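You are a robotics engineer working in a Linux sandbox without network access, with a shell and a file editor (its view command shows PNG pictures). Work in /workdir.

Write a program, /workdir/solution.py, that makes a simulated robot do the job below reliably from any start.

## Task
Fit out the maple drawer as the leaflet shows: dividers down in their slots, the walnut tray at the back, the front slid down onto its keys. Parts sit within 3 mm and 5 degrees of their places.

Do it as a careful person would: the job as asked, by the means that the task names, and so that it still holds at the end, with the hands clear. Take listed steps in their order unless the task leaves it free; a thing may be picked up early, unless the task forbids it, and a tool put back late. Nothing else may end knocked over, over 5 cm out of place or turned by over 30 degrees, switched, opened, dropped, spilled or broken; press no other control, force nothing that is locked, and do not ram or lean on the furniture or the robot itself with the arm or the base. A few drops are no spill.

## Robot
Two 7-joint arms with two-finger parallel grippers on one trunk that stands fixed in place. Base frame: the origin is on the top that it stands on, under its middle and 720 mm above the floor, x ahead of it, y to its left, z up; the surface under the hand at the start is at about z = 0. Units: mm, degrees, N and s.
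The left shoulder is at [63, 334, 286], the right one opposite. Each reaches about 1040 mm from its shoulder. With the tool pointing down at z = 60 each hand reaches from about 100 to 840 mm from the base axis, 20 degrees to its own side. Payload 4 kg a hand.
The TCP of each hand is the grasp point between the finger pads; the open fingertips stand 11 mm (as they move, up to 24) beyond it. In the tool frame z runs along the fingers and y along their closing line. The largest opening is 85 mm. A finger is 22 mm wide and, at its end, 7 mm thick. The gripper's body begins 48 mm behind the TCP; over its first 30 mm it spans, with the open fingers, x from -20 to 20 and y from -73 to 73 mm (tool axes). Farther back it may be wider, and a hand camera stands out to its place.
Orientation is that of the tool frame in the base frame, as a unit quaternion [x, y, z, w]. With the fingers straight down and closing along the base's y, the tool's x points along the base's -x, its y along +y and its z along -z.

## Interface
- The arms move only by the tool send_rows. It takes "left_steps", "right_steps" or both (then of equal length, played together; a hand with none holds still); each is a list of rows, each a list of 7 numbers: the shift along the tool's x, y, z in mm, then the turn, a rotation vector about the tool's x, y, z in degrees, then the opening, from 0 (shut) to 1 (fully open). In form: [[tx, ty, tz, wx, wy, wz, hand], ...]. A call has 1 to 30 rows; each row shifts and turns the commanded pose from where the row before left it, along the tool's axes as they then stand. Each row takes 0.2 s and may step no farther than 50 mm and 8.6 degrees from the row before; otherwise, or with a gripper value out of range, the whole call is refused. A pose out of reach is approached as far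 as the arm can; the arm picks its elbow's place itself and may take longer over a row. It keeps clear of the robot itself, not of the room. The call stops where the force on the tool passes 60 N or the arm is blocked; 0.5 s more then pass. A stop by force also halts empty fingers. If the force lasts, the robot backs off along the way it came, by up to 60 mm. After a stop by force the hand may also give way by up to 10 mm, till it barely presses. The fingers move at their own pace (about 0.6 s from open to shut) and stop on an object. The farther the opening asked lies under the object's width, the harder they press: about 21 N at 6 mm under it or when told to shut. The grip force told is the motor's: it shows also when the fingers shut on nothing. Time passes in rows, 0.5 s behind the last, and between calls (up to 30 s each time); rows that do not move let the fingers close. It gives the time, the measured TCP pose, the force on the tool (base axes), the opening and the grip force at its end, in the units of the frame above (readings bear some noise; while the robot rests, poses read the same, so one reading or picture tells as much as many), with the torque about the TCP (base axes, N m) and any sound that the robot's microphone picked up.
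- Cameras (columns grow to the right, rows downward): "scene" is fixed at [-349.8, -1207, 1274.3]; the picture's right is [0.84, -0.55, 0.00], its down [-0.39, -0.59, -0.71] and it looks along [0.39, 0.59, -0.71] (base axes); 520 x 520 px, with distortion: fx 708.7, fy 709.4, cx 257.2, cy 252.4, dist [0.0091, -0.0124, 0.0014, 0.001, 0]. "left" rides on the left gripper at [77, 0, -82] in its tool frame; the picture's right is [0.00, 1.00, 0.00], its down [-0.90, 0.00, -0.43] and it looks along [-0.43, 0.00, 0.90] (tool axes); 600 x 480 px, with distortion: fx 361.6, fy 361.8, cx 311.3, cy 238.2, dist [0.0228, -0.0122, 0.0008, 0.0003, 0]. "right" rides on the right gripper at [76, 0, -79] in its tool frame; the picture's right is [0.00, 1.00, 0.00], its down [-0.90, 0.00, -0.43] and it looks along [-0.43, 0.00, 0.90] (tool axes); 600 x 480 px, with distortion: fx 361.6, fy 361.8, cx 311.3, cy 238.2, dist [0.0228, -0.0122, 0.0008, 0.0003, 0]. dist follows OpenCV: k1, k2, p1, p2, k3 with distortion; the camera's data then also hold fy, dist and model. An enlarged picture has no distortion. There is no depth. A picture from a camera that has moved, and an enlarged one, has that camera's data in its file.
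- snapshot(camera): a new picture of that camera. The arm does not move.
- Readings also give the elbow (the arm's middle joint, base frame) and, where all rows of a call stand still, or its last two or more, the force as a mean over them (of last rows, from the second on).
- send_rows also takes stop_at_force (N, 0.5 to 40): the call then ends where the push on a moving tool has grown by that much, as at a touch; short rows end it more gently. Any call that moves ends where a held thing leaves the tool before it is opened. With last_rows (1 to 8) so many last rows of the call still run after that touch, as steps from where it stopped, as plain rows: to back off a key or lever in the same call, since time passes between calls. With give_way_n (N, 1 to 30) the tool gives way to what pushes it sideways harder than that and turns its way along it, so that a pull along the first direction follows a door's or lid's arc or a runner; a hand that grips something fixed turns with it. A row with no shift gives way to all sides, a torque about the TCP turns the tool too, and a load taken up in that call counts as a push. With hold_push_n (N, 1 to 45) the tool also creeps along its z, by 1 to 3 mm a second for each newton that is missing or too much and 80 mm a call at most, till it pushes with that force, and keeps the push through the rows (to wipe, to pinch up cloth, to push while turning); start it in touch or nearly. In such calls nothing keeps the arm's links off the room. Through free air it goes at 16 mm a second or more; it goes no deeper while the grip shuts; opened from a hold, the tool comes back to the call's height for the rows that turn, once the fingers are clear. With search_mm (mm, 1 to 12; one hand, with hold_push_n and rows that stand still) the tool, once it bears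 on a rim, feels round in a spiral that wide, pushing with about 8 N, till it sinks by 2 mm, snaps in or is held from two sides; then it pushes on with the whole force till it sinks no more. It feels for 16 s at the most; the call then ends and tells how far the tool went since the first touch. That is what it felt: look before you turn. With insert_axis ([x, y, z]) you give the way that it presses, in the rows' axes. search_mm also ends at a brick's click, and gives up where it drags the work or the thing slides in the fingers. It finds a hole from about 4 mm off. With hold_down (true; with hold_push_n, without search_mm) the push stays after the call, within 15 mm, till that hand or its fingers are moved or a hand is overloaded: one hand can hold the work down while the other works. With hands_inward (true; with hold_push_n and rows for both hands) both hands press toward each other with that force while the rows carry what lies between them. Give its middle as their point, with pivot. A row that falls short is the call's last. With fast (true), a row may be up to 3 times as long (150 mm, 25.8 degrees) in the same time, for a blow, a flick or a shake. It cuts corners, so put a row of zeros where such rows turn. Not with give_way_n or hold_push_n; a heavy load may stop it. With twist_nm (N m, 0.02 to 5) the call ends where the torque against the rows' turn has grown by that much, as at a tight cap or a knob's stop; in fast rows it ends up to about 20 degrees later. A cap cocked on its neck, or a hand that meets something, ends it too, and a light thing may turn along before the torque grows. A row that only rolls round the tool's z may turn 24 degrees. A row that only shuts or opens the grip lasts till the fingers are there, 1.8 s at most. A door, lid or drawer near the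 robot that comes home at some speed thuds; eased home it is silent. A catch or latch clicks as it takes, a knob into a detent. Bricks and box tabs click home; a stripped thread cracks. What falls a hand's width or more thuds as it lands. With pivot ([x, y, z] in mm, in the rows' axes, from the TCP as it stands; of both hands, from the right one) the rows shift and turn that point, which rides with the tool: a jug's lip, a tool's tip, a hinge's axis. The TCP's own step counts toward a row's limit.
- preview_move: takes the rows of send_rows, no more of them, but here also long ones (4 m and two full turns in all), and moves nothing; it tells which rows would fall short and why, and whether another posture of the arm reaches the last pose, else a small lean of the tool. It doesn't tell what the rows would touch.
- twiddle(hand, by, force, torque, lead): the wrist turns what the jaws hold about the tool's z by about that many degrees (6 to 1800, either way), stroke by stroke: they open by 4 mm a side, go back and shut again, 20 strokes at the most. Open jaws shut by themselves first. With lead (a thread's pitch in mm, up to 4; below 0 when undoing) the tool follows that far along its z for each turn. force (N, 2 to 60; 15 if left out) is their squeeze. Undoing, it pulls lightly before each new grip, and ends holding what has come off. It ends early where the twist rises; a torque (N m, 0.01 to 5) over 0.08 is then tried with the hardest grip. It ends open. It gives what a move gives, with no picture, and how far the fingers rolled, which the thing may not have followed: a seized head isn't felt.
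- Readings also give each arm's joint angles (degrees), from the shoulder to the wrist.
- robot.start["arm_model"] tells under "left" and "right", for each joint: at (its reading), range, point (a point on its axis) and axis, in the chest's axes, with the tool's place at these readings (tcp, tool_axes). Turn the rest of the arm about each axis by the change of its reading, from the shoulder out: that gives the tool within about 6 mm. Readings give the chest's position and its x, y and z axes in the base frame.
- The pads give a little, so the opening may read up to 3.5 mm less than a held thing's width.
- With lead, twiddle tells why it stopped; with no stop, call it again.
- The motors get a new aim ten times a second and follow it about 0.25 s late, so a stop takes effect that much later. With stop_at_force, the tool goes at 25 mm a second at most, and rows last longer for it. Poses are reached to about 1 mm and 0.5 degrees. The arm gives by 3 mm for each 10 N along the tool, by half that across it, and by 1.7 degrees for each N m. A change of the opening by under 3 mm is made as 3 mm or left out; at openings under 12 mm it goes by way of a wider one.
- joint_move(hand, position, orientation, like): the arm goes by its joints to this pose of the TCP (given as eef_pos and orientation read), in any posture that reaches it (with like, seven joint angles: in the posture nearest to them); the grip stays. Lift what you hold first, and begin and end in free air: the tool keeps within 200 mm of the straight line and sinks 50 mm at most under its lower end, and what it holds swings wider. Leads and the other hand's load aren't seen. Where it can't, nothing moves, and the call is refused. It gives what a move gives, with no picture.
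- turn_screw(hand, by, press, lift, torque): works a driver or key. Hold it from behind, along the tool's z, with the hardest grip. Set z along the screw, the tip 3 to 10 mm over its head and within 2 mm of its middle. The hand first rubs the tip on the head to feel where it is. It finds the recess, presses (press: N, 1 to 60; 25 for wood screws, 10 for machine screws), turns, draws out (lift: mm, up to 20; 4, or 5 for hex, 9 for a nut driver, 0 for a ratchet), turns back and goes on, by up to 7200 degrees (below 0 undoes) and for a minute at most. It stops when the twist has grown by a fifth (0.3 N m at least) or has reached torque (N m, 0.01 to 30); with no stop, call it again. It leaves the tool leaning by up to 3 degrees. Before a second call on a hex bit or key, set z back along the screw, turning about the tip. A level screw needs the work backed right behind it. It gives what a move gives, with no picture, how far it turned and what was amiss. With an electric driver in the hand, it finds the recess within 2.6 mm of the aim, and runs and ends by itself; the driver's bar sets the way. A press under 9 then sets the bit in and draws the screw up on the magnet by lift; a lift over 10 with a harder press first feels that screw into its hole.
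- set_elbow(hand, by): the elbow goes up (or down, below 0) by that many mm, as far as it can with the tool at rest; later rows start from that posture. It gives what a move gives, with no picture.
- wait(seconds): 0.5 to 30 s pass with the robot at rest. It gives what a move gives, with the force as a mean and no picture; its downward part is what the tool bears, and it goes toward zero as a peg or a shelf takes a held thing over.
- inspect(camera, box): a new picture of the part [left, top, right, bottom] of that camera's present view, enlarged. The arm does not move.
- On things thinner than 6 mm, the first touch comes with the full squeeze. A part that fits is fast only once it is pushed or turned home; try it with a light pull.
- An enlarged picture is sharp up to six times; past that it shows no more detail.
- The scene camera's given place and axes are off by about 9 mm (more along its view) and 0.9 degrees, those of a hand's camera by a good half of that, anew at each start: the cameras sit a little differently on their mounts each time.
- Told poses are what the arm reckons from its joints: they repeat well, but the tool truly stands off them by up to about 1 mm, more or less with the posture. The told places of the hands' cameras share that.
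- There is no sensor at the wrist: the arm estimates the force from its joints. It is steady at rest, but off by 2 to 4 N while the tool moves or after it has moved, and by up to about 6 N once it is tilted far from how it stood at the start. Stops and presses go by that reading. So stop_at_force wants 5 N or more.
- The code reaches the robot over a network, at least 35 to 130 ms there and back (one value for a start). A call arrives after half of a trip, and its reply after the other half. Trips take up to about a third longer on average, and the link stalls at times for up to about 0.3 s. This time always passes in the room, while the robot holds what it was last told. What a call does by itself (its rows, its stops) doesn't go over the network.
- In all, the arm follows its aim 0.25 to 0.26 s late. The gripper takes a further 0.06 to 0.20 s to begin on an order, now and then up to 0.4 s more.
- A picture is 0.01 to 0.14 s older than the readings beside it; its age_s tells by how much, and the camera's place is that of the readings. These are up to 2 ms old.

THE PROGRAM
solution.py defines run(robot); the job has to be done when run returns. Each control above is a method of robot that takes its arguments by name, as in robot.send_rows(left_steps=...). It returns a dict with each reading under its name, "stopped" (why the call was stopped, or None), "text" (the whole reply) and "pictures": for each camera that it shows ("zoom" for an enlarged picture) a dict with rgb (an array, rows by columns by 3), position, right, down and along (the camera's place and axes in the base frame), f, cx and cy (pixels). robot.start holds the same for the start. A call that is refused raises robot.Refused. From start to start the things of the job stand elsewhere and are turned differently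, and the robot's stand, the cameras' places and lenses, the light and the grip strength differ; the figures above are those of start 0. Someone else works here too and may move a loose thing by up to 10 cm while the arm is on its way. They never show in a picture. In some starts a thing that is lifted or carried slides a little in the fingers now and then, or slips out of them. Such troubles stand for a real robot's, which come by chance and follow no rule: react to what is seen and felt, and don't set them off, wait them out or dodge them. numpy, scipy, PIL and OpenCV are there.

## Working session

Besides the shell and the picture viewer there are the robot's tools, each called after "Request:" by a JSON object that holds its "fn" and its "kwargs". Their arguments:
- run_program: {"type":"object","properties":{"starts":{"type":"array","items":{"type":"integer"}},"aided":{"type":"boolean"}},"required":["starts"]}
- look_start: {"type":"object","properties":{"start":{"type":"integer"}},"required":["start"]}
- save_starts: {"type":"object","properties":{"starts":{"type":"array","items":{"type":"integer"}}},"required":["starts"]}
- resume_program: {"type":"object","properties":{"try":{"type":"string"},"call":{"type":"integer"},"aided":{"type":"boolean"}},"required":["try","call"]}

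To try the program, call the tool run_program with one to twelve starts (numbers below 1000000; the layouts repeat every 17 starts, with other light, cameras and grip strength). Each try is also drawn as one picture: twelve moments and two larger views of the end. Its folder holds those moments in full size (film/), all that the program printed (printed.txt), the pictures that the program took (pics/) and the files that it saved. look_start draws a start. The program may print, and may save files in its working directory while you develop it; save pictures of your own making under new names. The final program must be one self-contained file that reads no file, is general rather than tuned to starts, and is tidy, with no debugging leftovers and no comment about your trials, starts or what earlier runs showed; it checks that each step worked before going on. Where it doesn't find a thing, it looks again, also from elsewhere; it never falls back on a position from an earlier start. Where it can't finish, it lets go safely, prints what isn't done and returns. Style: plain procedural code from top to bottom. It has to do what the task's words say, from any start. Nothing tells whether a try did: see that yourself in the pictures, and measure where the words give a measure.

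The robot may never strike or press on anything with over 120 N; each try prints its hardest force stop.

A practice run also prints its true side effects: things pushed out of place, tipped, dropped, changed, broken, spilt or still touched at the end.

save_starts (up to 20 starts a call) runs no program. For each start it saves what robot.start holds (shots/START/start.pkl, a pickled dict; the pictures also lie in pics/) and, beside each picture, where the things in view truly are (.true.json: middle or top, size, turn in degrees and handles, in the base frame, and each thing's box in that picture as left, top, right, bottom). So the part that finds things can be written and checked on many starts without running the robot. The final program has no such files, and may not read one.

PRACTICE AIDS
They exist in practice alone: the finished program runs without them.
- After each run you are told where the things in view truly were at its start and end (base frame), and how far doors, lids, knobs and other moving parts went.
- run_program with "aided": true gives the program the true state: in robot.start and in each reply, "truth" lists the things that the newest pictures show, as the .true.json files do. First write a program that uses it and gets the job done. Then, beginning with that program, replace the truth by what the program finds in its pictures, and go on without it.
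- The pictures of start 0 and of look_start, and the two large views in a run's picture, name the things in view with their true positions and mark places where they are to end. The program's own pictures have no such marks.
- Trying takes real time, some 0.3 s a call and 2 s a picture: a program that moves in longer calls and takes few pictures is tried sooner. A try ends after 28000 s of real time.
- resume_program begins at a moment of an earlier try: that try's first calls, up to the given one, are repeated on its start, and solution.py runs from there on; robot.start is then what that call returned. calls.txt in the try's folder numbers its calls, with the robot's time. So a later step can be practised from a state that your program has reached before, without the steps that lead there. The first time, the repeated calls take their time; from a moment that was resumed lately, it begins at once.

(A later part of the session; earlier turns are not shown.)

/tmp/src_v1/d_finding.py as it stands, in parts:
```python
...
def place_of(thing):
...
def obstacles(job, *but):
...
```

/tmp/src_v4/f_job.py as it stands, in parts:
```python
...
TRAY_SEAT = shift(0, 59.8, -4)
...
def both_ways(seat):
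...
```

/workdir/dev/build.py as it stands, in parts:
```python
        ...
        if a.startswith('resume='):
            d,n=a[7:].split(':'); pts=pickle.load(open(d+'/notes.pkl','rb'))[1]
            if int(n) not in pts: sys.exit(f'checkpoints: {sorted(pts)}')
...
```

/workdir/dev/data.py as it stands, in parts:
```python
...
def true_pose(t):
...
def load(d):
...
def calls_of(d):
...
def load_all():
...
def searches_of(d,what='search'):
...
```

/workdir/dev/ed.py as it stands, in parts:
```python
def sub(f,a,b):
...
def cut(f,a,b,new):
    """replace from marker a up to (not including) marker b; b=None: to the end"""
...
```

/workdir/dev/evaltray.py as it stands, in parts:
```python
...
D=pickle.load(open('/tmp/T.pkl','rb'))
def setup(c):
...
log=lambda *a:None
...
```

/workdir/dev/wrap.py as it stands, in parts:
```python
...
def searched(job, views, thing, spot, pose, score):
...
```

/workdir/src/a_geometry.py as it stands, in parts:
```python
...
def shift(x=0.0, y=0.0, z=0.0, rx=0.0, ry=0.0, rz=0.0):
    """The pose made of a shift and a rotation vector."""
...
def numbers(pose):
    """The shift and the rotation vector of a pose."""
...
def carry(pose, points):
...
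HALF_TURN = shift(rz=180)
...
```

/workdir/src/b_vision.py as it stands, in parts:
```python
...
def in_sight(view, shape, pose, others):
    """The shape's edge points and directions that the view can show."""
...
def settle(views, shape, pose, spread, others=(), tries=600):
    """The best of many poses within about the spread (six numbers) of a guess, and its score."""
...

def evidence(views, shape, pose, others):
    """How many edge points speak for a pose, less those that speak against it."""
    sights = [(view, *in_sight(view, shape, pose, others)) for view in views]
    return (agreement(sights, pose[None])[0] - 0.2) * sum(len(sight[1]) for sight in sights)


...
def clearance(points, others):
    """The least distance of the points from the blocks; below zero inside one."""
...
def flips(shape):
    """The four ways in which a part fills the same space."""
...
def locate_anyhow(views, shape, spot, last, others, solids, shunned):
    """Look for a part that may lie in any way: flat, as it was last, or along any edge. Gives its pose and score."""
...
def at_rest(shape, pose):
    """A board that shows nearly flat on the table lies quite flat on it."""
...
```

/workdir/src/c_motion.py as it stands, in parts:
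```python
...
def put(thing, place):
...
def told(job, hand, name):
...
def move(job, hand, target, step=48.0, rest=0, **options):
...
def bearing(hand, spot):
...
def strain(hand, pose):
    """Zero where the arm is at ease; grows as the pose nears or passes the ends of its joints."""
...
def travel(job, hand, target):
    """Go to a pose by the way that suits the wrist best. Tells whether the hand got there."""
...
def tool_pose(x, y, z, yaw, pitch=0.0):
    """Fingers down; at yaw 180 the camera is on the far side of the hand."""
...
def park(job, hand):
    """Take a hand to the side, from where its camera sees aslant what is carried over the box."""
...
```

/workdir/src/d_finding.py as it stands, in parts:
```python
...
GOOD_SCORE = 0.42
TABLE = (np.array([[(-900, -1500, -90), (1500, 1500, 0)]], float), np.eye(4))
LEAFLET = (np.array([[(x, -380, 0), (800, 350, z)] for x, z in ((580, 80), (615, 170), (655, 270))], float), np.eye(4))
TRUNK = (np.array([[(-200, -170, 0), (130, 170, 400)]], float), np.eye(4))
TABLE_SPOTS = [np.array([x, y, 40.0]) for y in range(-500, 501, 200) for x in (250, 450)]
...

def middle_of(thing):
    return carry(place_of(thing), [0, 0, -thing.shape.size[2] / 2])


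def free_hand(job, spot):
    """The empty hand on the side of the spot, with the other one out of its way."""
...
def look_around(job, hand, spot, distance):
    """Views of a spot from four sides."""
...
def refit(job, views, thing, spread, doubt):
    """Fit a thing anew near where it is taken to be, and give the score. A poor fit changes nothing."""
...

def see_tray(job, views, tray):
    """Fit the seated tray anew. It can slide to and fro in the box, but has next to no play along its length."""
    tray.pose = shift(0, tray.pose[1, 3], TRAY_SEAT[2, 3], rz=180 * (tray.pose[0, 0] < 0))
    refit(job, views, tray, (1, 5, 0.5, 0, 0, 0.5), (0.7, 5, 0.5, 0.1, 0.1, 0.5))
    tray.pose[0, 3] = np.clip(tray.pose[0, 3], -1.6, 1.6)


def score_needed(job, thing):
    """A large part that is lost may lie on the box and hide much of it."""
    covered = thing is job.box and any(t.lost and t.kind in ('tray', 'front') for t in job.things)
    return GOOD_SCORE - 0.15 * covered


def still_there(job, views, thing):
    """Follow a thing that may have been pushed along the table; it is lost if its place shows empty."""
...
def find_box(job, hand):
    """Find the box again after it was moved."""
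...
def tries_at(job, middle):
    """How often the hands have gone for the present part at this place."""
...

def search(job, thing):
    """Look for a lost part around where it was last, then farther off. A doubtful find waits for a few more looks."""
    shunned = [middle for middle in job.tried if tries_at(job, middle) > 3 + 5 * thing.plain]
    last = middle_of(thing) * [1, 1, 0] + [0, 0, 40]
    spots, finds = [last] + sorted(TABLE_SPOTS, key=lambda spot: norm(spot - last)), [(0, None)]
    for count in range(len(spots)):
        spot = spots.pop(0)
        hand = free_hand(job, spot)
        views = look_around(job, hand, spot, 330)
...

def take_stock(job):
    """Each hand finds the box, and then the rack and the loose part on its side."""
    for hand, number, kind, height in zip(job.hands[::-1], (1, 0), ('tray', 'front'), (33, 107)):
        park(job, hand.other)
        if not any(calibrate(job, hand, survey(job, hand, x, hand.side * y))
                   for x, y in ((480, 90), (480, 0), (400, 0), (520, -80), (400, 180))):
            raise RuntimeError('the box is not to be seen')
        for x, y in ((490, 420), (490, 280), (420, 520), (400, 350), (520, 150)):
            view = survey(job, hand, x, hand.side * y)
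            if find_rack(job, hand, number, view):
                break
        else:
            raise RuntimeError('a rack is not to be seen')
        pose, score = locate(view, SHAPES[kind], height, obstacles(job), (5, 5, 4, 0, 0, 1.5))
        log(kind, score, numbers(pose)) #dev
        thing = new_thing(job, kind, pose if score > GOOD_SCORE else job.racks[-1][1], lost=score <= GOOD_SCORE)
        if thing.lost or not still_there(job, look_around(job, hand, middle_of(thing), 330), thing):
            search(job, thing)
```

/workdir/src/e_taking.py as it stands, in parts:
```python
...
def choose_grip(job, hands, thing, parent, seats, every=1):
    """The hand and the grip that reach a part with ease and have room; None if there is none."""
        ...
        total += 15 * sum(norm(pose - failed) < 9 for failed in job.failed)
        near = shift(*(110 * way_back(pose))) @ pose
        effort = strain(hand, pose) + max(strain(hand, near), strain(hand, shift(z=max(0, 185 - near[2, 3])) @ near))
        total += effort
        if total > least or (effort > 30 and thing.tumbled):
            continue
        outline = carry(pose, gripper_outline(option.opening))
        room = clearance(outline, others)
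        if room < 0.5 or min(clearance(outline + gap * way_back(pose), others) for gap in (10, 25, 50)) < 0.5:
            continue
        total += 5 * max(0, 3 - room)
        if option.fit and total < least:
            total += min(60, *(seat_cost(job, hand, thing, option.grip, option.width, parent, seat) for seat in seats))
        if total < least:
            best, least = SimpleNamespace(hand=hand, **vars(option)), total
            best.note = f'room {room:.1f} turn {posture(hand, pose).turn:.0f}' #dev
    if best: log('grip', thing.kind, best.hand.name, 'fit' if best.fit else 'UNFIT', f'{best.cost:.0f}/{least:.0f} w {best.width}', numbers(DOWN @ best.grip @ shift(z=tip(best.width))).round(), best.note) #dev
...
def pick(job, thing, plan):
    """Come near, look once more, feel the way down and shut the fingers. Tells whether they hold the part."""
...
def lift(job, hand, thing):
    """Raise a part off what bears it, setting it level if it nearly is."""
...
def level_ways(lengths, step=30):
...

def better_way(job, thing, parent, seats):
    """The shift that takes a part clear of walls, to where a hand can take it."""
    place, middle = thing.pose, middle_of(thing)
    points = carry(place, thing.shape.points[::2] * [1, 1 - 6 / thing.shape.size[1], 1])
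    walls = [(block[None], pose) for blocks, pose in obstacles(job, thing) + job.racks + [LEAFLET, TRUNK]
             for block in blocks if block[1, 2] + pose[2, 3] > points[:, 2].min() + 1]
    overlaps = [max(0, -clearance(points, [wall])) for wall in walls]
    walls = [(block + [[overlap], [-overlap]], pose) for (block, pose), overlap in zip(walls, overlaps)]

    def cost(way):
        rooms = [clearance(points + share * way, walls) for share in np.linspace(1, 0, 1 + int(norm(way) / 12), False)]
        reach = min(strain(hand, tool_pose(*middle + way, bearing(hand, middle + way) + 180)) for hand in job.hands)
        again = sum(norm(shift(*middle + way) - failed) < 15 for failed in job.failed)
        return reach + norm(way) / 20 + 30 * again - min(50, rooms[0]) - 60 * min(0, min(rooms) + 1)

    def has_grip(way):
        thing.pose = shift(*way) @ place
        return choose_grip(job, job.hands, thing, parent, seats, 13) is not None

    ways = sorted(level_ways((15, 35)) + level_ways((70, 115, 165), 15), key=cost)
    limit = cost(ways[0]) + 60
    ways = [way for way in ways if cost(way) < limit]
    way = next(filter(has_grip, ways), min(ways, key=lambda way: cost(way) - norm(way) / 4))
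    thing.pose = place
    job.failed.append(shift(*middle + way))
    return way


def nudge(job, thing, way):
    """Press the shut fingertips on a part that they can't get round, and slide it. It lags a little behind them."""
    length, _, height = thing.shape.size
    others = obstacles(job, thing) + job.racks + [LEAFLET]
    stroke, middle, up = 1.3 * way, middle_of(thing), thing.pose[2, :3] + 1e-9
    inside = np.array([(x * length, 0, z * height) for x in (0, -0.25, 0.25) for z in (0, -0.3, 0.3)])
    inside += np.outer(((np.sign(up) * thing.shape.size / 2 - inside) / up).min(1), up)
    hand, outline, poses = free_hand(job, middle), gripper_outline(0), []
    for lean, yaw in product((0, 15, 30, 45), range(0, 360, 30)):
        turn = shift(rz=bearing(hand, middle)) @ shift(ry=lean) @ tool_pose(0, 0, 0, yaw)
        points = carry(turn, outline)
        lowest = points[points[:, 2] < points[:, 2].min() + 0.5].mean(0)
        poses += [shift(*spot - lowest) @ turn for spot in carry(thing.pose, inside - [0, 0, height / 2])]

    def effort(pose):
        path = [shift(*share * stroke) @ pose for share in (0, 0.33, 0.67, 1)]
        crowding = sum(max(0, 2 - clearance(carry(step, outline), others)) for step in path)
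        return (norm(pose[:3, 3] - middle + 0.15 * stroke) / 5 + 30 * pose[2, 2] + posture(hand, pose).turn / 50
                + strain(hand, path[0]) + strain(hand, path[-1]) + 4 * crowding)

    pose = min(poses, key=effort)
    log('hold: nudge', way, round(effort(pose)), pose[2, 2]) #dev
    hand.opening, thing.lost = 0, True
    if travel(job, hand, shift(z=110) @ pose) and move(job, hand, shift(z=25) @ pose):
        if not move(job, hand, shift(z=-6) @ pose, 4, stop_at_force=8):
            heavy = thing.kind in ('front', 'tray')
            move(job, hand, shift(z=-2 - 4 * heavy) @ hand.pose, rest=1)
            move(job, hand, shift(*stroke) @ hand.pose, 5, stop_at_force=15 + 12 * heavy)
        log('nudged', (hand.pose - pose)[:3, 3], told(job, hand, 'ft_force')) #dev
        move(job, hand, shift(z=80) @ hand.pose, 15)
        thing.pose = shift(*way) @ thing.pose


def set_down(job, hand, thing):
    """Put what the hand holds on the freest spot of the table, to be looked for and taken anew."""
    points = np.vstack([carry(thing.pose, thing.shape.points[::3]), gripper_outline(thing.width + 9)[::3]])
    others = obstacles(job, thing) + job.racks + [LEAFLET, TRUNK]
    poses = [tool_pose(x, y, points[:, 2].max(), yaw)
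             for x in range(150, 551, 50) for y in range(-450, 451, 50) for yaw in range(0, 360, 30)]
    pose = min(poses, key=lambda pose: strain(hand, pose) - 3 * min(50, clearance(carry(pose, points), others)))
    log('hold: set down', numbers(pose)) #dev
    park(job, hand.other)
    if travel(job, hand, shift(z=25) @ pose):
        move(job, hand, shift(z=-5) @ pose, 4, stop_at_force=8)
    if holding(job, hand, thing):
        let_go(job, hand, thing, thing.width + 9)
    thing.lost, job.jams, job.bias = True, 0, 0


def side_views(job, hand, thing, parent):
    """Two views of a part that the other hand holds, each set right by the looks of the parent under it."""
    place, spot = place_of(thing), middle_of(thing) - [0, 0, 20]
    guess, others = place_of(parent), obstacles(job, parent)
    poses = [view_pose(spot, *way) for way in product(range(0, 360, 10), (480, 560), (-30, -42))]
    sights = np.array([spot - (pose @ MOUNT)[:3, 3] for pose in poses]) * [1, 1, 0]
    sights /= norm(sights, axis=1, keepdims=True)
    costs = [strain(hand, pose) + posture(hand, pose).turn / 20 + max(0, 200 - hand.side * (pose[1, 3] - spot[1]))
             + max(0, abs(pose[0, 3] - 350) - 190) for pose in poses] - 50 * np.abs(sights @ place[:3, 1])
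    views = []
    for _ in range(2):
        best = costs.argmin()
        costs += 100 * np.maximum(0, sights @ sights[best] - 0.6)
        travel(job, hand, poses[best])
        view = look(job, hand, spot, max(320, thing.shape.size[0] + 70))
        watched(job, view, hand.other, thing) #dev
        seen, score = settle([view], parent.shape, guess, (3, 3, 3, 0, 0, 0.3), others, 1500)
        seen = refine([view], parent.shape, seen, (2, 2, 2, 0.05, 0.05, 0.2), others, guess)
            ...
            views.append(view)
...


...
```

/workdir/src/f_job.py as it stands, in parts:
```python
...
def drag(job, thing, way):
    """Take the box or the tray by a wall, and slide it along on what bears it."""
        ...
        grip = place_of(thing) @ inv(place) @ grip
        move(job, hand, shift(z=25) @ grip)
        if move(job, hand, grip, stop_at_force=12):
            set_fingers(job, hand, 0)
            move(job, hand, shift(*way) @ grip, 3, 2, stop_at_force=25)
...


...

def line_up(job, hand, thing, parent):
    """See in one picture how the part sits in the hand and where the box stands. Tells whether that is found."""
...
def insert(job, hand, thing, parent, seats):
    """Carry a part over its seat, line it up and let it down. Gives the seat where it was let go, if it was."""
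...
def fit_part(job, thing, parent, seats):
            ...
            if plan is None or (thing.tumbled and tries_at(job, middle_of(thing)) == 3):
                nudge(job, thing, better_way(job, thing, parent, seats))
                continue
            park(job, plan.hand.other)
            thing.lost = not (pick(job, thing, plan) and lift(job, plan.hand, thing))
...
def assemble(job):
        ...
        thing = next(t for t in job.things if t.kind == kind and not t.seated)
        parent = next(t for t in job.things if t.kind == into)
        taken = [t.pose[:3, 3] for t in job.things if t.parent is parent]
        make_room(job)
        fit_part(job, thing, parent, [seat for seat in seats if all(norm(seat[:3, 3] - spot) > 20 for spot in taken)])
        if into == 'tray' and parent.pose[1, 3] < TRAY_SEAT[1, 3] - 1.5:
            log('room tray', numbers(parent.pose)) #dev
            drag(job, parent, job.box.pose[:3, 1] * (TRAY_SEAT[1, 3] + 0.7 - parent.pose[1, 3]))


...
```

```bash
cd /workdir; python3 - <<'E'
exec(open('dev/ed.py').read())
# --- seeing
sub('b_vision.py','''def evidence(views, shape, pose, others):''','''def share_shown(views, shape, pose, others=()):
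    return np.mean([len(in_sight(view, shape, pose, others)[0]) for view in views]) / len(shape.points)


def evidence(views, shape, pose, others):''')
cut('d_finding.py','def see_tray(','def score_needed(','''def in_view(job, views, thing):
    return share_shown(views, thing.shape, place_of(thing), obstacles(job, thing)) > 0.15


def see_tray(job, views, tray):
    """Fit the seated tray anew. It can slide to and fro in the box, but has next to no play along its length."""
    tray.pose = shift(0, tray.pose[1, 3], TRAY_SEAT[2, 3], rz=180 * (tray.pose[0, 0] < 0))
    spread, doubt = (1, 5, 0.5, 0, 0, 0.5), (0.7, 5, 0.5, 0.1, 0.1, 0.5)
    if refit(job, views, tray, spread, doubt) < GOOD_SCORE + 0.05:
        slid, score = settle(views, tray.shape, place_of(tray), (1, 70, 0.5, 0, 0, 0.5), obstacles(job, tray), 4000)
        log('tray slid', score, numbers(inv(place_of(tray)) @ slid)) #dev
        if score > GOOD_SCORE + 0.05:
            put(tray, slid)
            refit(job, views, tray, spread, doubt)
    tray.pose[0, 3] = np.clip(tray.pose[0, 3], -1.6, 1.6)


''')
sub('d_finding.py','''    others = obstacles(job, thing)
    shown = sum(len(in_sight(view, thing.shape, place_of(thing), others)[0]) for view in views)
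    if not thing.lost and shown > 0.15 * len(thing.shape.points) * len(views):
''','''    if not thing.lost and in_view(job, views, thing):
''')
cut('d_finding.py','def search(','def take_stock(','''def keep_track(job, hand, views):
    """Follow the large things, which may have been pushed."""
    for thing in job.things:
        if thing.kind in ('box', 'tray', 'front') and thing.parent is None:
            still_there(job, views, thing)
        elif thing.kind == 'tray' and thing.seated and not job.box.lost and in_view(job, views, thing):
            see_tray(job, views, thing)
    if job.box.lost:
        find_box(job, hand)


def search(job, thing):
    """Look for a lost part around where it was last, then farther off. A doubtful find waits for more looks."""
    shunned = [middle for middle in job.tried if tries_at(job, middle) > 3 + 5 * thing.plain]
    last, shape, least = middle_of(thing) * [1, 1, 0] + [0, 0, 40], thing.shape, GOOD_SCORE - 0.06
    spots, finds = [last] + sorted(TABLE_SPOTS, key=lambda spot: norm(spot - last)), [(0, False, None)]
    for count in range(len(spots)):
        spot = spots.pop(0)
        hand = free_hand(job, spot)
        views = look_around(job, hand, spot, 330)
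        keep_track(job, hand, views)
        others = obstacles(job) + job.racks
        pose, score = locate_anyhow(views, shape, spot, thing.pose, others, others + [TABLE], shunned)
        log('SEARCH', thing.kind, score, numbers(pose)); searched(job, views, thing, spot, pose, score) #dev
        if score > least:
            # A doubtful find counts for less if it is largely hidden, or far from where the part was last.
            plain = score > GOOD_SCORE + 0.13
            clear = share_shown(views, shape, pose, others) / (0.85 * share_shown(views, shape, pose))
            rank = least + (score - least) * (1 if plain else min(1, clear ** 2)) - 0.01 * count
            there = carry(pose, [0, 0, -shape.size[2] / 2]) * [1, 1, 0] + [0, 0, 40]
            if norm(there - spot) < 110:
                finds.append((rank, plain, pose))
            elif rank > max(find[0] for find in finds):
                spots.insert(0, there)
                continue
        rank, plain, pose = max(finds, key=lambda find: find[0])
        if rank > GOOD_SCORE + 0.08 - 0.025 * count:
            thing.tumbled |= pose[2, 2] < 0.97
            righted = pose @ flips(shape)[2 * int(thing.kind in ('slat', 'tray') and pose[2, 2] < 0)]
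            thing.pose, thing.lost, thing.plain = at_rest(shape, righted), False, plain
            return
    raise RuntimeError(f'a {thing.kind} part is not to be seen')


''')
# --- taking
sub('e_taking.py','for gap in (10, 25, 50)) < 0.5:','for gap in (10, 25, 50, 90)) < 0.5:')
cut('e_taking.py','def better_way(','def nudge(','''def better_way(job, thing, parent, seats):
    """The shift that takes a part clear of walls, and whether a hand can take it there."""
    place, middle = thing.pose, middle_of(thing)
    points, walls = carry(place, thing.shape.points[::2]), []
    for blocks, pose in obstacles(job, thing) + job.racks + [LEAFLET, TRUNK]:
        for block in blocks:
            # A block is a wall to the points below its top, unless the part lies on it.
            low, wall = points[points[:, 2] < block[1, 2] + pose[2, 3] - 2.5], block + [[0, 0, -500], [0, 0, 500]]
            overlap = -min(0, clearance(low, [(wall[None], pose)])) if len(low) else np.inf
            if overlap < 8:
                walls.append((low, [(wall[None], pose)], overlap))

    def cost(way):
        rooms = [min(clearance(low + share * way, wall) + overlap for low, wall, overlap in walls)
                 for share in np.linspace(1, 0, 1 + int(norm(way) / 12), False)]
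        reach = min(strain(hand, tool_pose(*middle + way, bearing(hand, middle + way) + 180)) for hand in job.hands)
        again = sum(norm(shift(*middle + way) - failed) < 15 for failed in job.failed)
        return reach + norm(way) / 20 + 30 * again - min(50, rooms[0]) - 60 * min(0, min(rooms) + 1)

    def has_grip(way):
        thing.pose = shift(*way) @ place
        return choose_grip(job, job.hands, thing, parent, seats, 13) is not None

    ranked = sorted(((cost(way), way) for way in level_ways((15, 35)) + level_ways((70, 115, 165), 15)),
                    key=lambda entry: entry[0])
    ranked = [entry for entry in ranked if entry[0] < ranked[0][0] + 60]
    helpful = next((way for _, way in ranked if has_grip(way)), None)
    way = min(ranked, key=lambda entry: entry[0] - norm(entry[1]) / 4)[1] if helpful is None else helpful
    thing.pose = place
    job.failed.append(shift(*middle + way))
    return way, helpful is not None


''')
sub('e_taking.py','''    if travel(job, hand, shift(z=110) @ pose) and move(job, hand, shift(z=25) @ pose):
        if not move(job, hand, shift(z=-6) @ pose, 4, stop_at_force=8):
            heavy = thing.kind in ('front', 'tray')
            move(job, hand, shift(z=-2 - 4 * heavy) @ hand.pose, rest=1)
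            move(job, hand, shift(*stroke) @ hand.pose, 5, stop_at_force=15 + 12 * heavy)
        log('nudged', (hand.pose - pose)[:3, 3], told(job, hand, 'ft_force')) #dev
        move(job, hand, shift(z=80) @ hand.pose, 15)
        thing.pose = shift(*way) @ thing.pose
''','''    if travel(job, hand, shift(z=110) @ pose):
        near = move(job, hand, shift(z=20) @ pose, 5, stop_at_force=12)
        if near and not move(job, hand, shift(z=-6) @ pose, 4, stop_at_force=8) and hand.pose[2, 3] < pose[2, 3] + 8:
            heavy = thing.kind in ('front', 'tray')
            move(job, hand, shift(z=-2 - 4 * heavy) @ hand.pose, rest=1)
            move(job, hand, shift(*stroke) @ hand.pose, 5, stop_at_force=15 + 12 * heavy)
        log('nudged', (hand.pose - pose)[:3, 3], told(job, hand, 'ft_force')) #dev
        thing.pose = shift(*(hand.pose - pose)[:2, 3] / 1.3) @ thing.pose
        move(job, hand, shift(z=80) @ hand.pose, 15)
''')
sub('e_taking.py','for y in range(-450, 451, 50) for yaw','for y in range(-550, 551, 50) for yaw')
# --- job
sub('f_job.py','''        move(job, hand, shift(z=25) @ grip)
        if move(job, hand, grip, stop_at_force=12):
''','''        if move(job, hand, grip, 5, stop_at_force=12):
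''')
sub('f_job.py','''def line_up(''','''def clear_away(job, thing):
    """Set the loose tray aside if it hems in a part on the table. Tells whether it set about it."""
    tray, points = first_of(job, 'tray'), carry(thing.pose, thing.shape.points)
    gap = clearance(points, [(tray.shape.blocks, place_of(tray))])
    if tray.seated or tray is thing or gap > 20 or points[:, 2].min() > 3:
        return False
    plan = choose_grip(job, job.hands, tray, job.box, both_ways(TRAY_SEAT))
    log('hold: clear away', plan is not None) #dev
    if plan is not None:
        park(job, plan.hand.other)
        if pick(job, tray, plan) and lift(job, plan.hand, tray):
            set_down(job, plan.hand, tray)
        tray.lost = True
    return plan is not None


def line_up(''')
sub('f_job.py','''                nudge(job, thing, better_way(job, thing, parent, seats))
                continue
''','''                way, helps = better_way(job, thing, parent, seats)
                if helps or not clear_away(job, thing):
                    nudge(job, thing, way)
                continue
''')
sub('f_job.py','''        parent = next(t for t in job.things if t.kind == into)
''','''        parent, tray = first_of(job, into), first_of(job, 'tray')
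''')
sub('f_job.py','''        if into == 'tray' and parent.pose[1, 3] < TRAY_SEAT[1, 3] - 1.5:
            log('room tray', numbers(parent.pose)) #dev
            drag(job, parent, job.box.pose[:3, 1] * (TRAY_SEAT[1, 3] + 0.7 - parent.pose[1, 3]))
''','''        for _ in range(2):
            if tray.seated and tray.pose[1, 3] < TRAY_SEAT[1, 3] - 1.5:
                log('room tray', numbers(tray.pose)) #dev
                drag(job, tray, job.box.pose[:3, 1] * (TRAY_SEAT[1, 3] + 0.7 - tray.pose[1, 3]))
''')
sub('d_finding.py','''def middle_of(''','''def first_of(job, kind):
    return next(t for t in job.things if t.kind == kind)


def middle_of(''')
E
cat > dev/evaltray2.py <<'E'
exec(open('dev/evaltray.py').read().split('def one')[0])
def one(c):
    job,v,tray=setup(c); still_there(job,[v],job.box)
    B=true_pose(c.box)
    if (B[:3,0]@job.box.pose[:3,0])<0: B=B@shift(y=-6)@HALF_TURN
    true=carry(inv(B),c.tray['centre'])[:2]; out=[]
    for dy in (0,8,12,20,45):
        tray.pose=shift(0,true[1]+dy,-4)@shift(rz=0 if tray.pose[0,0]>0 else 180)
        see_tray(job,[v],tray); out.append(tray.pose[1,3]-true[1])
    return out
if __name__=='__main__':
    with Pool(2) as p: R=np.array(p.map(one,D[::2],4))
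    print(len(R)); print((np.abs(R)<2).mean(0)); print(R[(np.abs(R)>2).any(1)].round(1)[:15])
E
timeout 560 python3 dev/evaltray2.py
```

```text
53
[1.   0.89 0.91 0.94 0.96]
[[ 0.5  8.2  8.2  0.5  0.5]
 [ 0.3  8.   8.  17.1  0.3]
 [ 0.9  8.  12.  20.  45. ]
 [ 0.5  8.9  8.9  0.9  0.7]
 [ 1.6  8.  12.  20.  45. ]
 [-0.5  7.2 -0.5 -0.7 -0.4]]
```

```bash
cd /workdir; python3 - <<'E'
exec(open('dev/ed.py').read())
sub('d_finding.py','''    if refit(job, views, tray, spread, doubt) < GOOD_SCORE + 0.05:
        slid, score = settle(views, tray.shape, place_of(tray), (1, 70, 0.5, 0, 0, 0.5), obstacles(job, tray), 4000)
        log('tray slid', score, numbers(inv(place_of(tray)) @ slid)) #dev
        if score > GOOD_SCORE + 0.05:
            put(tray, slid)
            refit(job, views, tray, spread, doubt)
''','''    near = refit(job, views, tray, spread, doubt)
    slid, far = settle(views, tray.shape, place_of(tray), (1, 70, 0.5, 0, 0, 0.5), obstacles(job, tray), 4000)
    if far > max(near + 0.05, GOOD_SCORE):
        log('tray slid', near, far, numbers(inv(place_of(tray)) @ slid)) #dev
        put(tray, slid)
        refit(job, views, tray, spread, doubt)
''')
E
sed -i 's/D\[::2\]/D/' dev/evaltray2.py; timeout 280 python3 dev/evaltray2.py
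cat > dev/evaltray3.py <<'E'
exec(open('/workdir/dev/data.py').read()); load_all()
from multiprocessing import Pool
log=lambda *a:None
def one(d):
    out=[]
    try: S=searches_of(d)
    except Exception as e: return out
    C=calls_of(d); idx={c[2].get('n'):c[2] for c in C if isinstance(c[2],dict)}
    for k,s in enumerate(S[::1]):
        job=s.job; tray=[t for t in job.things if t.kind=='tray']
        if not tray or not tray[0].seated: continue
        tray=tray[0]; T=[t for v in s.views for t in idx[v.n].get('truth',[]) if 'tray' in t['name']]
        if not T: continue
        true=carry(inv(job.box.pose),T[0]['centre'])[1]; r=[]
        for dy in (0,8,20,45):
            tray.pose=shift(0,true+dy,-4)@shift(rz=0 if tray.pose[0,0]>0 else 180)
            if in_view(job,s.views,tray): see_tray(job,s.views,tray); r.append(tray.pose[1,3]-true)
            else: r.append(np.nan)
        out.append((d,k,s.kind,round(true),np.array(r).round(1)))
    return out
if __name__=='__main__':
    cv2.setNumThreads(1)
    with Pool(2) as p: R=sum(p.map(one,sorted(glob.glob('runs/02[1-37]_*')),1),[])
    print(len(R),sum(np.isnan(r[4]).all() for r in R))
    for r in R:
        if (np.abs(r[4])>1.5).any(): print(r)
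E
timeout 290 python3 dev/evaltray3.py
```

```text
106
[0.99 0.95 0.92 0.92 0.97]
[[-0.  -0.  15.5 15.5 -0. ]
 [ 0.7  8.2 16.3 16.4  0.7]
 [ 1.2  1.2  1.2 17.4  1.2]
 [ 0.3  0.3  0.3 17.1  0.3]
 [ 0.4  9.  17.4 17.4  0.5]
 [ 0.8  0.8 14.6 14.6  0.8]
 [ 0.1  9.1  9.   0.   0.1]
 [ 0.9  0.8 12.  20.  45. ]
 [ 0.5  8.  12.  20.  45. ]
 [18.2  8.  12.  18.2 45. ]
 [ 0.9  1.  12.   0.9  1. ]]
199 66
('runs/021_start5', 15, 'slat', 59, array([nan, nan, nan, 45.]))
('runs/022_start1', 3, 'slat', 54, array([ 0.2,  8. , 20. , 45. ]))
('runs/022_start1', 5, 'slat', 55, array([ 0.,  8., 20., 45.]))
('runs/022_start12', 10, 'slat', 57, array([2.6, 2.6, 2.6, 2.7]))
('runs/022_start12', 11, 'slat', 57, array([nan, nan, nan, 2.8]))
('runs/027_start10', 17, 'slat', 45, array([ 0.8,  8. , 20. , 45. ]))
('runs/027_start10', 19, 'slat', 44, array([ 0.7,  8. , 20. , 45. ]))
('runs/027_start10', 20, 'slat', 44, array([ 0.8,  0.8, 20. , 45. ]))
('runs/027_start10', 26, 'slat', 32, array([1.7, 1.7, 1.7, nan]))
('runs/027_start10', 27, 'slat', 32, array([2.2, 2.2, 2.2, 2.2]))
('runs/027_start10', 28, 'slat', 34, array([1.8, 1.8, 1.8, 1.8]))
('runs/027_start13', 5, 'slat', 60, array([nan, nan, nan, 45.]))
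('runs/027_start16', 21, 'slat', 60, array([0.3, 8.3, 0.3, 0.3]))
('runs/027_start8', 2, 'slat', 58, array([2., 2., 2., 2.]))
('runs/027_start8', 3, 'slat', 58, array([2., 2., 2., 2.]))
('runs/027_start8', 4, 'slat', 58, array([1.9, 2. , 1.9, 1.9]))
('runs/027_start8', 5, 'slat', 58, array([1.9, 1.9, 1.9, 1.9]))
('runs/027_start8', 6, 'slat', 58, array([2.1, 2.1, 2.1, 2.1]))
```

```bash
cd /workdir; cat > dev/evaltray4.py <<'E'
exec(open('dev/evaltray.py').read().split('def one')[0])
def one(c):
    job,v,tray=setup(c); still_there(job,[v],job.box)
    B=true_pose(c.box)
    if (B[:3,0]@job.box.pose[:3,0])<0: B=B@shift(y=-6)@HALF_TURN
    true=carry(inv(B),c.tray['centre'])[:2]; out=[]
    for dy in (0,8,20):
        tray.pose=shift(0,true[1]+dy,-4)@shift(rz=0 if tray.pose[0,0]>0 else 180)
        near=refit(job,[v],tray,(1, 5, 0.5, 0, 0, 0.5), (0.7, 5, 0.5, 0.1, 0.1, 0.5)); e0=tray.pose[1,3]-true[1]
        slid, far = settle([v], tray.shape, place_of(tray), (1, 70, 0.5, 0, 0, 0.5), obstacles(job, tray), 4000)
        out.append((dy,near,e0,far,(inv(job.box.pose)@slid)[1,3]-true[1],c.low))
    return out
if __name__=='__main__':
    with Pool(2) as p: R=np.array(p.map(one,D,4))
    A=R[:,0]; print('normal: near pct',np.percentile(A[:,1],[0,2,10,50])); print(A[np.abs(A[:,4])>2].round(2))
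    for lo,m in ((.42,.05),(.45,.05),(.47,.05),(.47,.1),(.5,.05)):
        take=R[...,3]>np.maximum(R[...,1]+m,lo); err=np.where(take,R[...,4],R[...,2])
        print(lo,m,(np.abs(err)<2).mean(0))
E
timeout 280 python3 dev/evaltray4.py
```

```text
normal: near pct [0.38 0.43 0.52 0.59]
[[ 0.    0.38  2.07  0.46 18.1   1.  ]]
0.42 0.05 [0.99 0.94 0.9 ]
0.45 0.05 [0.99 0.92 0.89]
0.47 0.05 [0.99 0.91 0.88]
0.47 0.1 [0.99 0.82 0.8 ]
0.5 0.05 [0.99 0.86 0.82]
```

```bash
cd /workdir; python3 - <<'E'
exec(open('dev/ed.py').read())
sub('d_finding.py','if far > max(near + 0.05, GOOD_SCORE):','if far > max(near, GOOD_SCORE) + 0.05:')
s=open('dev/build.py').read()
s=s.replace("pts=pickle.load(open(d+'/notes.pkl','rb'))[1]","notes,pts=pickle.load(open(d+'/notes.pkl','rb')); pts={**{x[1][-1][0]:x[-1] for x in notes if x[0]=='search'},**pts}")
open('dev/build.py','w').write(s)
E
python3 dev/build.py resume=runs/027_start15:1; python3 dev/build.py resume=runs/027_start10:1; grep -E "SEARCH|DROPPED" runs/027_start15/log.txt | sed -n 6,9p | cut -c1-80; sed -n 1,3p runs/027_start15/calls.txt; wc -l runs/027_start15/calls.txt
```

```text
[295] DROPPED side [367.38 -95.2  165.41]
[311] SEARCH side 0.43 [294.   -93.8    4.75  69.8  -71.57 -69.76]
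[320] SEARCH side 0.41 [336.59 -97.09   9.85 -67.54  83.07 -62.13]
[328] SEARCH side 0.5 [294.82 -98.33  13.    64.26 -69.75 -70.87]
1 6.7 s send_rows
2 10.2 s send_rows
3 17.5 s send_rows
1075 runs/027_start15/calls.txtcheckpoints: [55, 74, 114, 142, 172, 201, 227, 236, 280, 311, 320, 328, 343, 352, 360, 369, 383, 392, 400, 410, 419, 433, 442, 450, 459, 474, 482, 497, 506, 514, 522, 530, 539, 548, 557, 565, 581, 590, 600, 612, 620, 635, 649, 661, 669, 681, 697, 706, 726, 736, 744, 755, 765, 779, 787, 801, 819, 829, 840, 848, 860, 868, 878, 891, 900, 908, 920, 928, 942, 954, 969, 980, 994, 1003, 1017, 1028, 1036, 1047, 1055, 1065, 1074]
checkpoints: [58, 82, 109, 129, 156, 179, 224, 243, 252, 262, 271, 308, 331, 372, 395, 403, 412, 421, 435, 444, 453, 463, 478, 506, 530, 555, 582, 607, 628, 657, 674, 685, 714, 730, 744, 761, 784, 827, 874, 919]
```

```bash
cd /workdir; python3 dev/build.py resume=runs/027_start15:311 CAP=620
```

```text
1742 lines
```

Request:
{"fn": "resume_program", "kwargs": {"try": "027_start15", "call": 311, "aided": true}}

```text
start 15: the program crashed; ended at 780 s after 0 calls; force stops 0; side effects: none; picture: runs/028_start15/film.png
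truly, at the start (base frame, mm): maple drawer box middle [408.0, -10.0, 43.0], turned -93.0 degrees; long divider middle [355.0, 200.0, 26.0], turned 0.0 degrees; long divider middle [355.0, 290.0, 26.0], turned 0.0 degrees; cross divider middle [355.0, 245.0, 26.0], turned 0.0 degrees; cross divider middle [355.0, 335.0, 26.0], turned 0.0 degrees; side divider middle [240.0, -365.0, 26.0], turned -90.0 degrees; side divider middle [326.0, -365.0, 26.0], turned -90.0 degrees; middle divider middle [283.0, -365.0, 26.0], turned -90.0 degrees; walnut top tray middle [379.0, -236.0, 17.0], turned 2.0 degrees; walnut slat middle [369.0, -365.0, 20.0], turned -90.0 degrees; walnut slat middle [412.0, -365.0, 20.0], turned -90.0 degrees; walnut slat middle [455.0, -365.0, 20.0], turned -90.0 degrees; sage drawer front middle [422.0, 505.0, 53.0], turned 161.0 degrees; drawer leaflet middle [677.0, -10.0, 133.0], turned -90.0 degrees
truly, at the end (base frame, mm): maple drawer box middle [408.0, -10.0, 43.0], turned -93.0 degrees; long divider middle [414.0, 37.0, 28.0], turned -3.0 degrees; long divider middle [409.0, -56.0, 28.0], turned -3.0 degrees; cross divider middle [475.0, -13.0, 28.0], turned -93.0 degrees; cross divider middle [423.0, -10.0, 28.0], turned -93.0 degrees; side divider middle [272.0, -314.0, 3.0], turned 4.0 degrees; side divider middle [326.0, -365.0, 26.0], turned -91.0 degrees; middle divider middle [341.0, -7.0, 28.0], turned 87.0 degrees; walnut top tray middle [381.0, -237.0, 17.0], turned 2.0 degrees; walnut slat middle [369.0, -365.0, 20.0], turned -90.0 degrees; walnut slat middle [412.0, -365.0, 20.0], turned -90.0 degrees; walnut slat middle [455.0, -365.0, 20.0], turned -90.0 degrees; sage drawer front middle [422.0, 505.0, 53.0],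 turned 161.0 degrees; drawer leaflet middle [677.0, -10.0, 133.0], turned -90.0 degrees
Traceback (most recent call last):
  File "solution.py", line 1736, in run
    t0 = time.time(); DEV.rng = np.random.default_rng([globals().get('SEED', 0), int(robot.start['pictures']['scene']['rgb'].sum())])
                                                                                     ~~~~~~~~~~~~~~~~~~~~~~~^^^^^^^^^
KeyError: 'scene'
```

```bash
cd /workdir; N=3000 dev/brief.sh $(ls -d runs/* | tail -1); python3 dev/build.py resume=runs/027_start10:784 CAP=1000
```

```text
## runs/028_start15
1742 lines
Traceback (most recent call last):
  File "<stdin>", line 3, in <module>
FileNotFoundError: [Errno 2] No such file or directory: 'runs/028_start15/log.txt'
```

Request:
{"fn": "resume_program", "kwargs": {"try": "027_start10", "call": 784, "aided": true}}

```text
start 10: the program crashed; ended at 2298 s after 0 calls; force stops 0; side effects: none; picture: runs/029_start10/film.png
truly, at the start (base frame, mm): maple drawer box middle [359.0, -57.0, 43.0], turned -88.0 degrees; long divider middle [355.0, 150.0, 26.0], turned 0.0 degrees; long divider middle [355.0, 240.0, 26.0], turned 0.0 degrees; cross divider middle [355.0, 195.0, 26.0], turned 0.0 degrees; cross divider middle [355.0, 285.0, 26.0], turned 0.0 degrees; side divider middle [240.0, -415.0, 26.0], turned -90.0 degrees; side divider middle [326.0, -415.0, 26.0], turned -90.0 degrees; middle divider middle [283.0, -415.0, 26.0], turned -90.0 degrees; walnut top tray middle [355.0, -291.0, 17.0], turned 2.0 degrees; walnut slat middle [369.0, -415.0, 20.0], turned -90.0 degrees; walnut slat middle [412.0, -415.0, 20.0], turned -90.0 degrees; walnut slat middle [455.0, -415.0, 20.0], turned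 -90.0 degrees; sage drawer front middle [482.0, 484.0, 53.0], turned 161.0 degrees; drawer leaflet middle [641.0, -68.0, 133.0], turned -82.0 degrees
truly, at the end (base frame, mm): maple drawer box middle [360.0, -48.0, 43.0], turned -87.0 degrees; long divider middle [360.0, -2.0, 28.0], turned 3.0 degrees; long divider middle [365.0, -94.0, 28.0], turned 3.0 degrees; cross divider middle [426.0, -44.0, 28.0], turned -87.0 degrees; cross divider middle [375.0, -47.0, 28.0], turned 93.0 degrees; side divider middle [326.0, -157.0, 11.0], turned -177.0 degrees; side divider middle [325.0, -415.0, 26.0], turned -90.0 degrees; middle divider middle [302.0, -484.0, 3.0], turned 143.0 degrees; walnut top tray middle [419.0, -46.0, 65.0], turned -87.0 degrees; walnut slat middle [421.0, -112.0, 67.0], turned -177.0 degrees; walnut slat middle [419.0, -47.0, 67.0], turned -177.0 degrees; walnut slat middle [430.0, -134.0, 75.0], turned -133.0 degrees; sage drawer front middle [482.0, 484.0, 53.0], turned 161.0 degrees; drawer leaflet middle [641.0, -68.0, 133.0], turned -82.0 degrees
Traceback (most recent call last):
  File "solution.py", line 1736, in run
    t0 = time.time(); DEV.rng = np.random.default_rng([globals().get('SEED', 0), int(robot.start['pictures']['scene']['rgb'].sum())])
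                                                                                     ~~~~~~~~~~~~~~~~~~~~~~~^^^^^^^^^
KeyError: 'scene'
```

```bash
cd /workdir; cp dev/final_v6.py solution.py; d=$(ls -d runs/* | tail -1); N=3000 dev/brief.sh $d; grep -E "tray" $d/log.txt | cut -c1-140 | head -30
```

```text
## runs/029_start10
Traceback (most recent call last):
  File "<stdin>", line 3, in <module>
FileNotFoundError: [Errno 2] No such file or directory: 'runs/029_start10/log.txt'
grep: runs/029_start10/log.txt: No such file or directory
```

```bash
cd /workdir; sed -i "s/int(robot.start\['pictures'\]\['scene'\]\['rgb'\].sum())/int(sum(p['rgb'].sum() for k, p in (robot.start.get('pictures') or {}).items() if k == 'scene'))/" dev/wrap.py; grep -n "default_rng(\[" dev/wrap.py; python3 dev/build.py resume=runs/027_start15:311 CAP=620
```

```text
84:    t0 = time.time(); DEV.rng = np.random.default_rng([globals().get('SEED', 0), int(sum(p['rgb'].sum() for k, p in (robot.start.get('pictures') or {}).items() if k == 'scene'))])
1742 lines
```

Request:
{"fn": "resume_program", "kwargs": {"try": "027_start15", "call": 311, "aided": true}}

```text
start 15: the program ran to its end; ended at 1608 s after 309 calls; force stops 0; side effects: none; picture: runs/030_start15/film.png
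truly, at the start (base frame, mm): maple drawer box middle [408.0, -10.0, 43.0], turned -93.0 degrees; long divider middle [355.0, 200.0, 26.0], turned 0.0 degrees; long divider middle [355.0, 290.0, 26.0], turned 0.0 degrees; cross divider middle [355.0, 245.0, 26.0], turned 0.0 degrees; cross divider middle [355.0, 335.0, 26.0], turned 0.0 degrees; side divider middle [240.0, -365.0, 26.0], turned -90.0 degrees; side divider middle [326.0, -365.0, 26.0], turned -90.0 degrees; middle divider middle [283.0, -365.0, 26.0], turned -90.0 degrees; walnut top tray middle [379.0, -236.0, 17.0], turned 2.0 degrees; walnut slat middle [369.0, -365.0, 20.0], turned -90.0 degrees; walnut slat middle [412.0, -365.0, 20.0], turned -90.0 degrees; walnut slat middle [455.0, -365.0, 20.0], turned -90.0 degrees; sage drawer front middle [422.0, 505.0, 53.0], turned 161.0 degrees; drawer leaflet middle [677.0, -10.0, 133.0], turned -90.0 degrees
truly, at the end (base frame, mm): maple drawer box middle [409.0, -10.0, 43.0], turned -92.0 degrees; long divider middle [413.0, 35.0, 28.0], turned -2.0 degrees; long divider middle [410.0, -56.0, 28.0], turned -2.0 degrees; cross divider middle [424.0, -11.0, 28.0], turned -92.0 degrees; side divider middle [375.0, 83.0, 28.0], turned 88.0 degrees; side divider middle [368.0, -102.0, 28.0], turned -93.0 degrees; middle divider middle [342.0, -8.0, 28.0], turned 88.0 degrees; walnut top tray middle [472.0, -13.0, 65.0], turned 88.0 degrees; walnut slat middle [470.0, -79.0, 67.0], turned 177.0 degrees; walnut slat middle [473.0, -14.0, 67.0], turned 177.0 degrees; walnut slat middle [476.0, 53.0, 67.0], turned 177.0 degrees; sage drawer front middle [266.0, -5.0, 53.0], turned -92.0 degrees
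```

```bash
cd /workdir; cp dev/final_v6.py solution.py; d=$(ls -d runs/* | tail -1); N=3000 dev/brief.sh $d
```

```text
## runs/030_start15
[312]side: S0.44 [272, -314, 3] 4 tilt 90 found [315. -95. 10.] tilt 84 WRONG S0.43 [272, -314, 3] 4 tilt 90 found [318. -94. 17.] tilt 97 WRONG S0.48 [272, -314, 3] 4 tilt 90 found [315. -97. 12.] tilt 95 WRONG S0.45 [272, -314, 3] 4 tilt 90 found [323. 82. 15.] tilt 103 WRONG S0.53 [272, -314, 3] 4 tilt 90 OK S0.59 [272, -314, 3] 4 tilt 90 OK r <[375] hold: clear away True> <[381] hold: set down [ 300. -550. 37.67 0. 1> S0.58 [301, -600, 17] 180 tilt 0 OK l(UNFIT) <[397] hold: nudge [ 0. 70. 0.] -22 -0.97> S0.76 [269, -250, 3] 3 tilt 90 OK r(UNFIT) <[417] hold out -13.09 > TRUESLIP [-4.1 -1.6 0.3] tilt 42 l L0 | [451]side: r L1 | [479]tray: r L0 | [505]slat: r L0 | [532]slat: r L0 | [556]slat: r L2 | [582]front: l TRUESLIP [-0.5 3.1 -0.5] tilt 1 L14 <[621] END cap> <[621] END 1115 s real>
```

```bash
cd /workdir; rm -rf /tmp/src_v7; cp -r src /tmp/src_v7; python3 dev/build.py "DROPS={'slat':0.45,'side':0.35,'middle':0.35,'cross':0.2,'long':0.2,'tray':0.35,'front':0.45}" SEED=32 CAP=1100
```

```text
1743 lines
```

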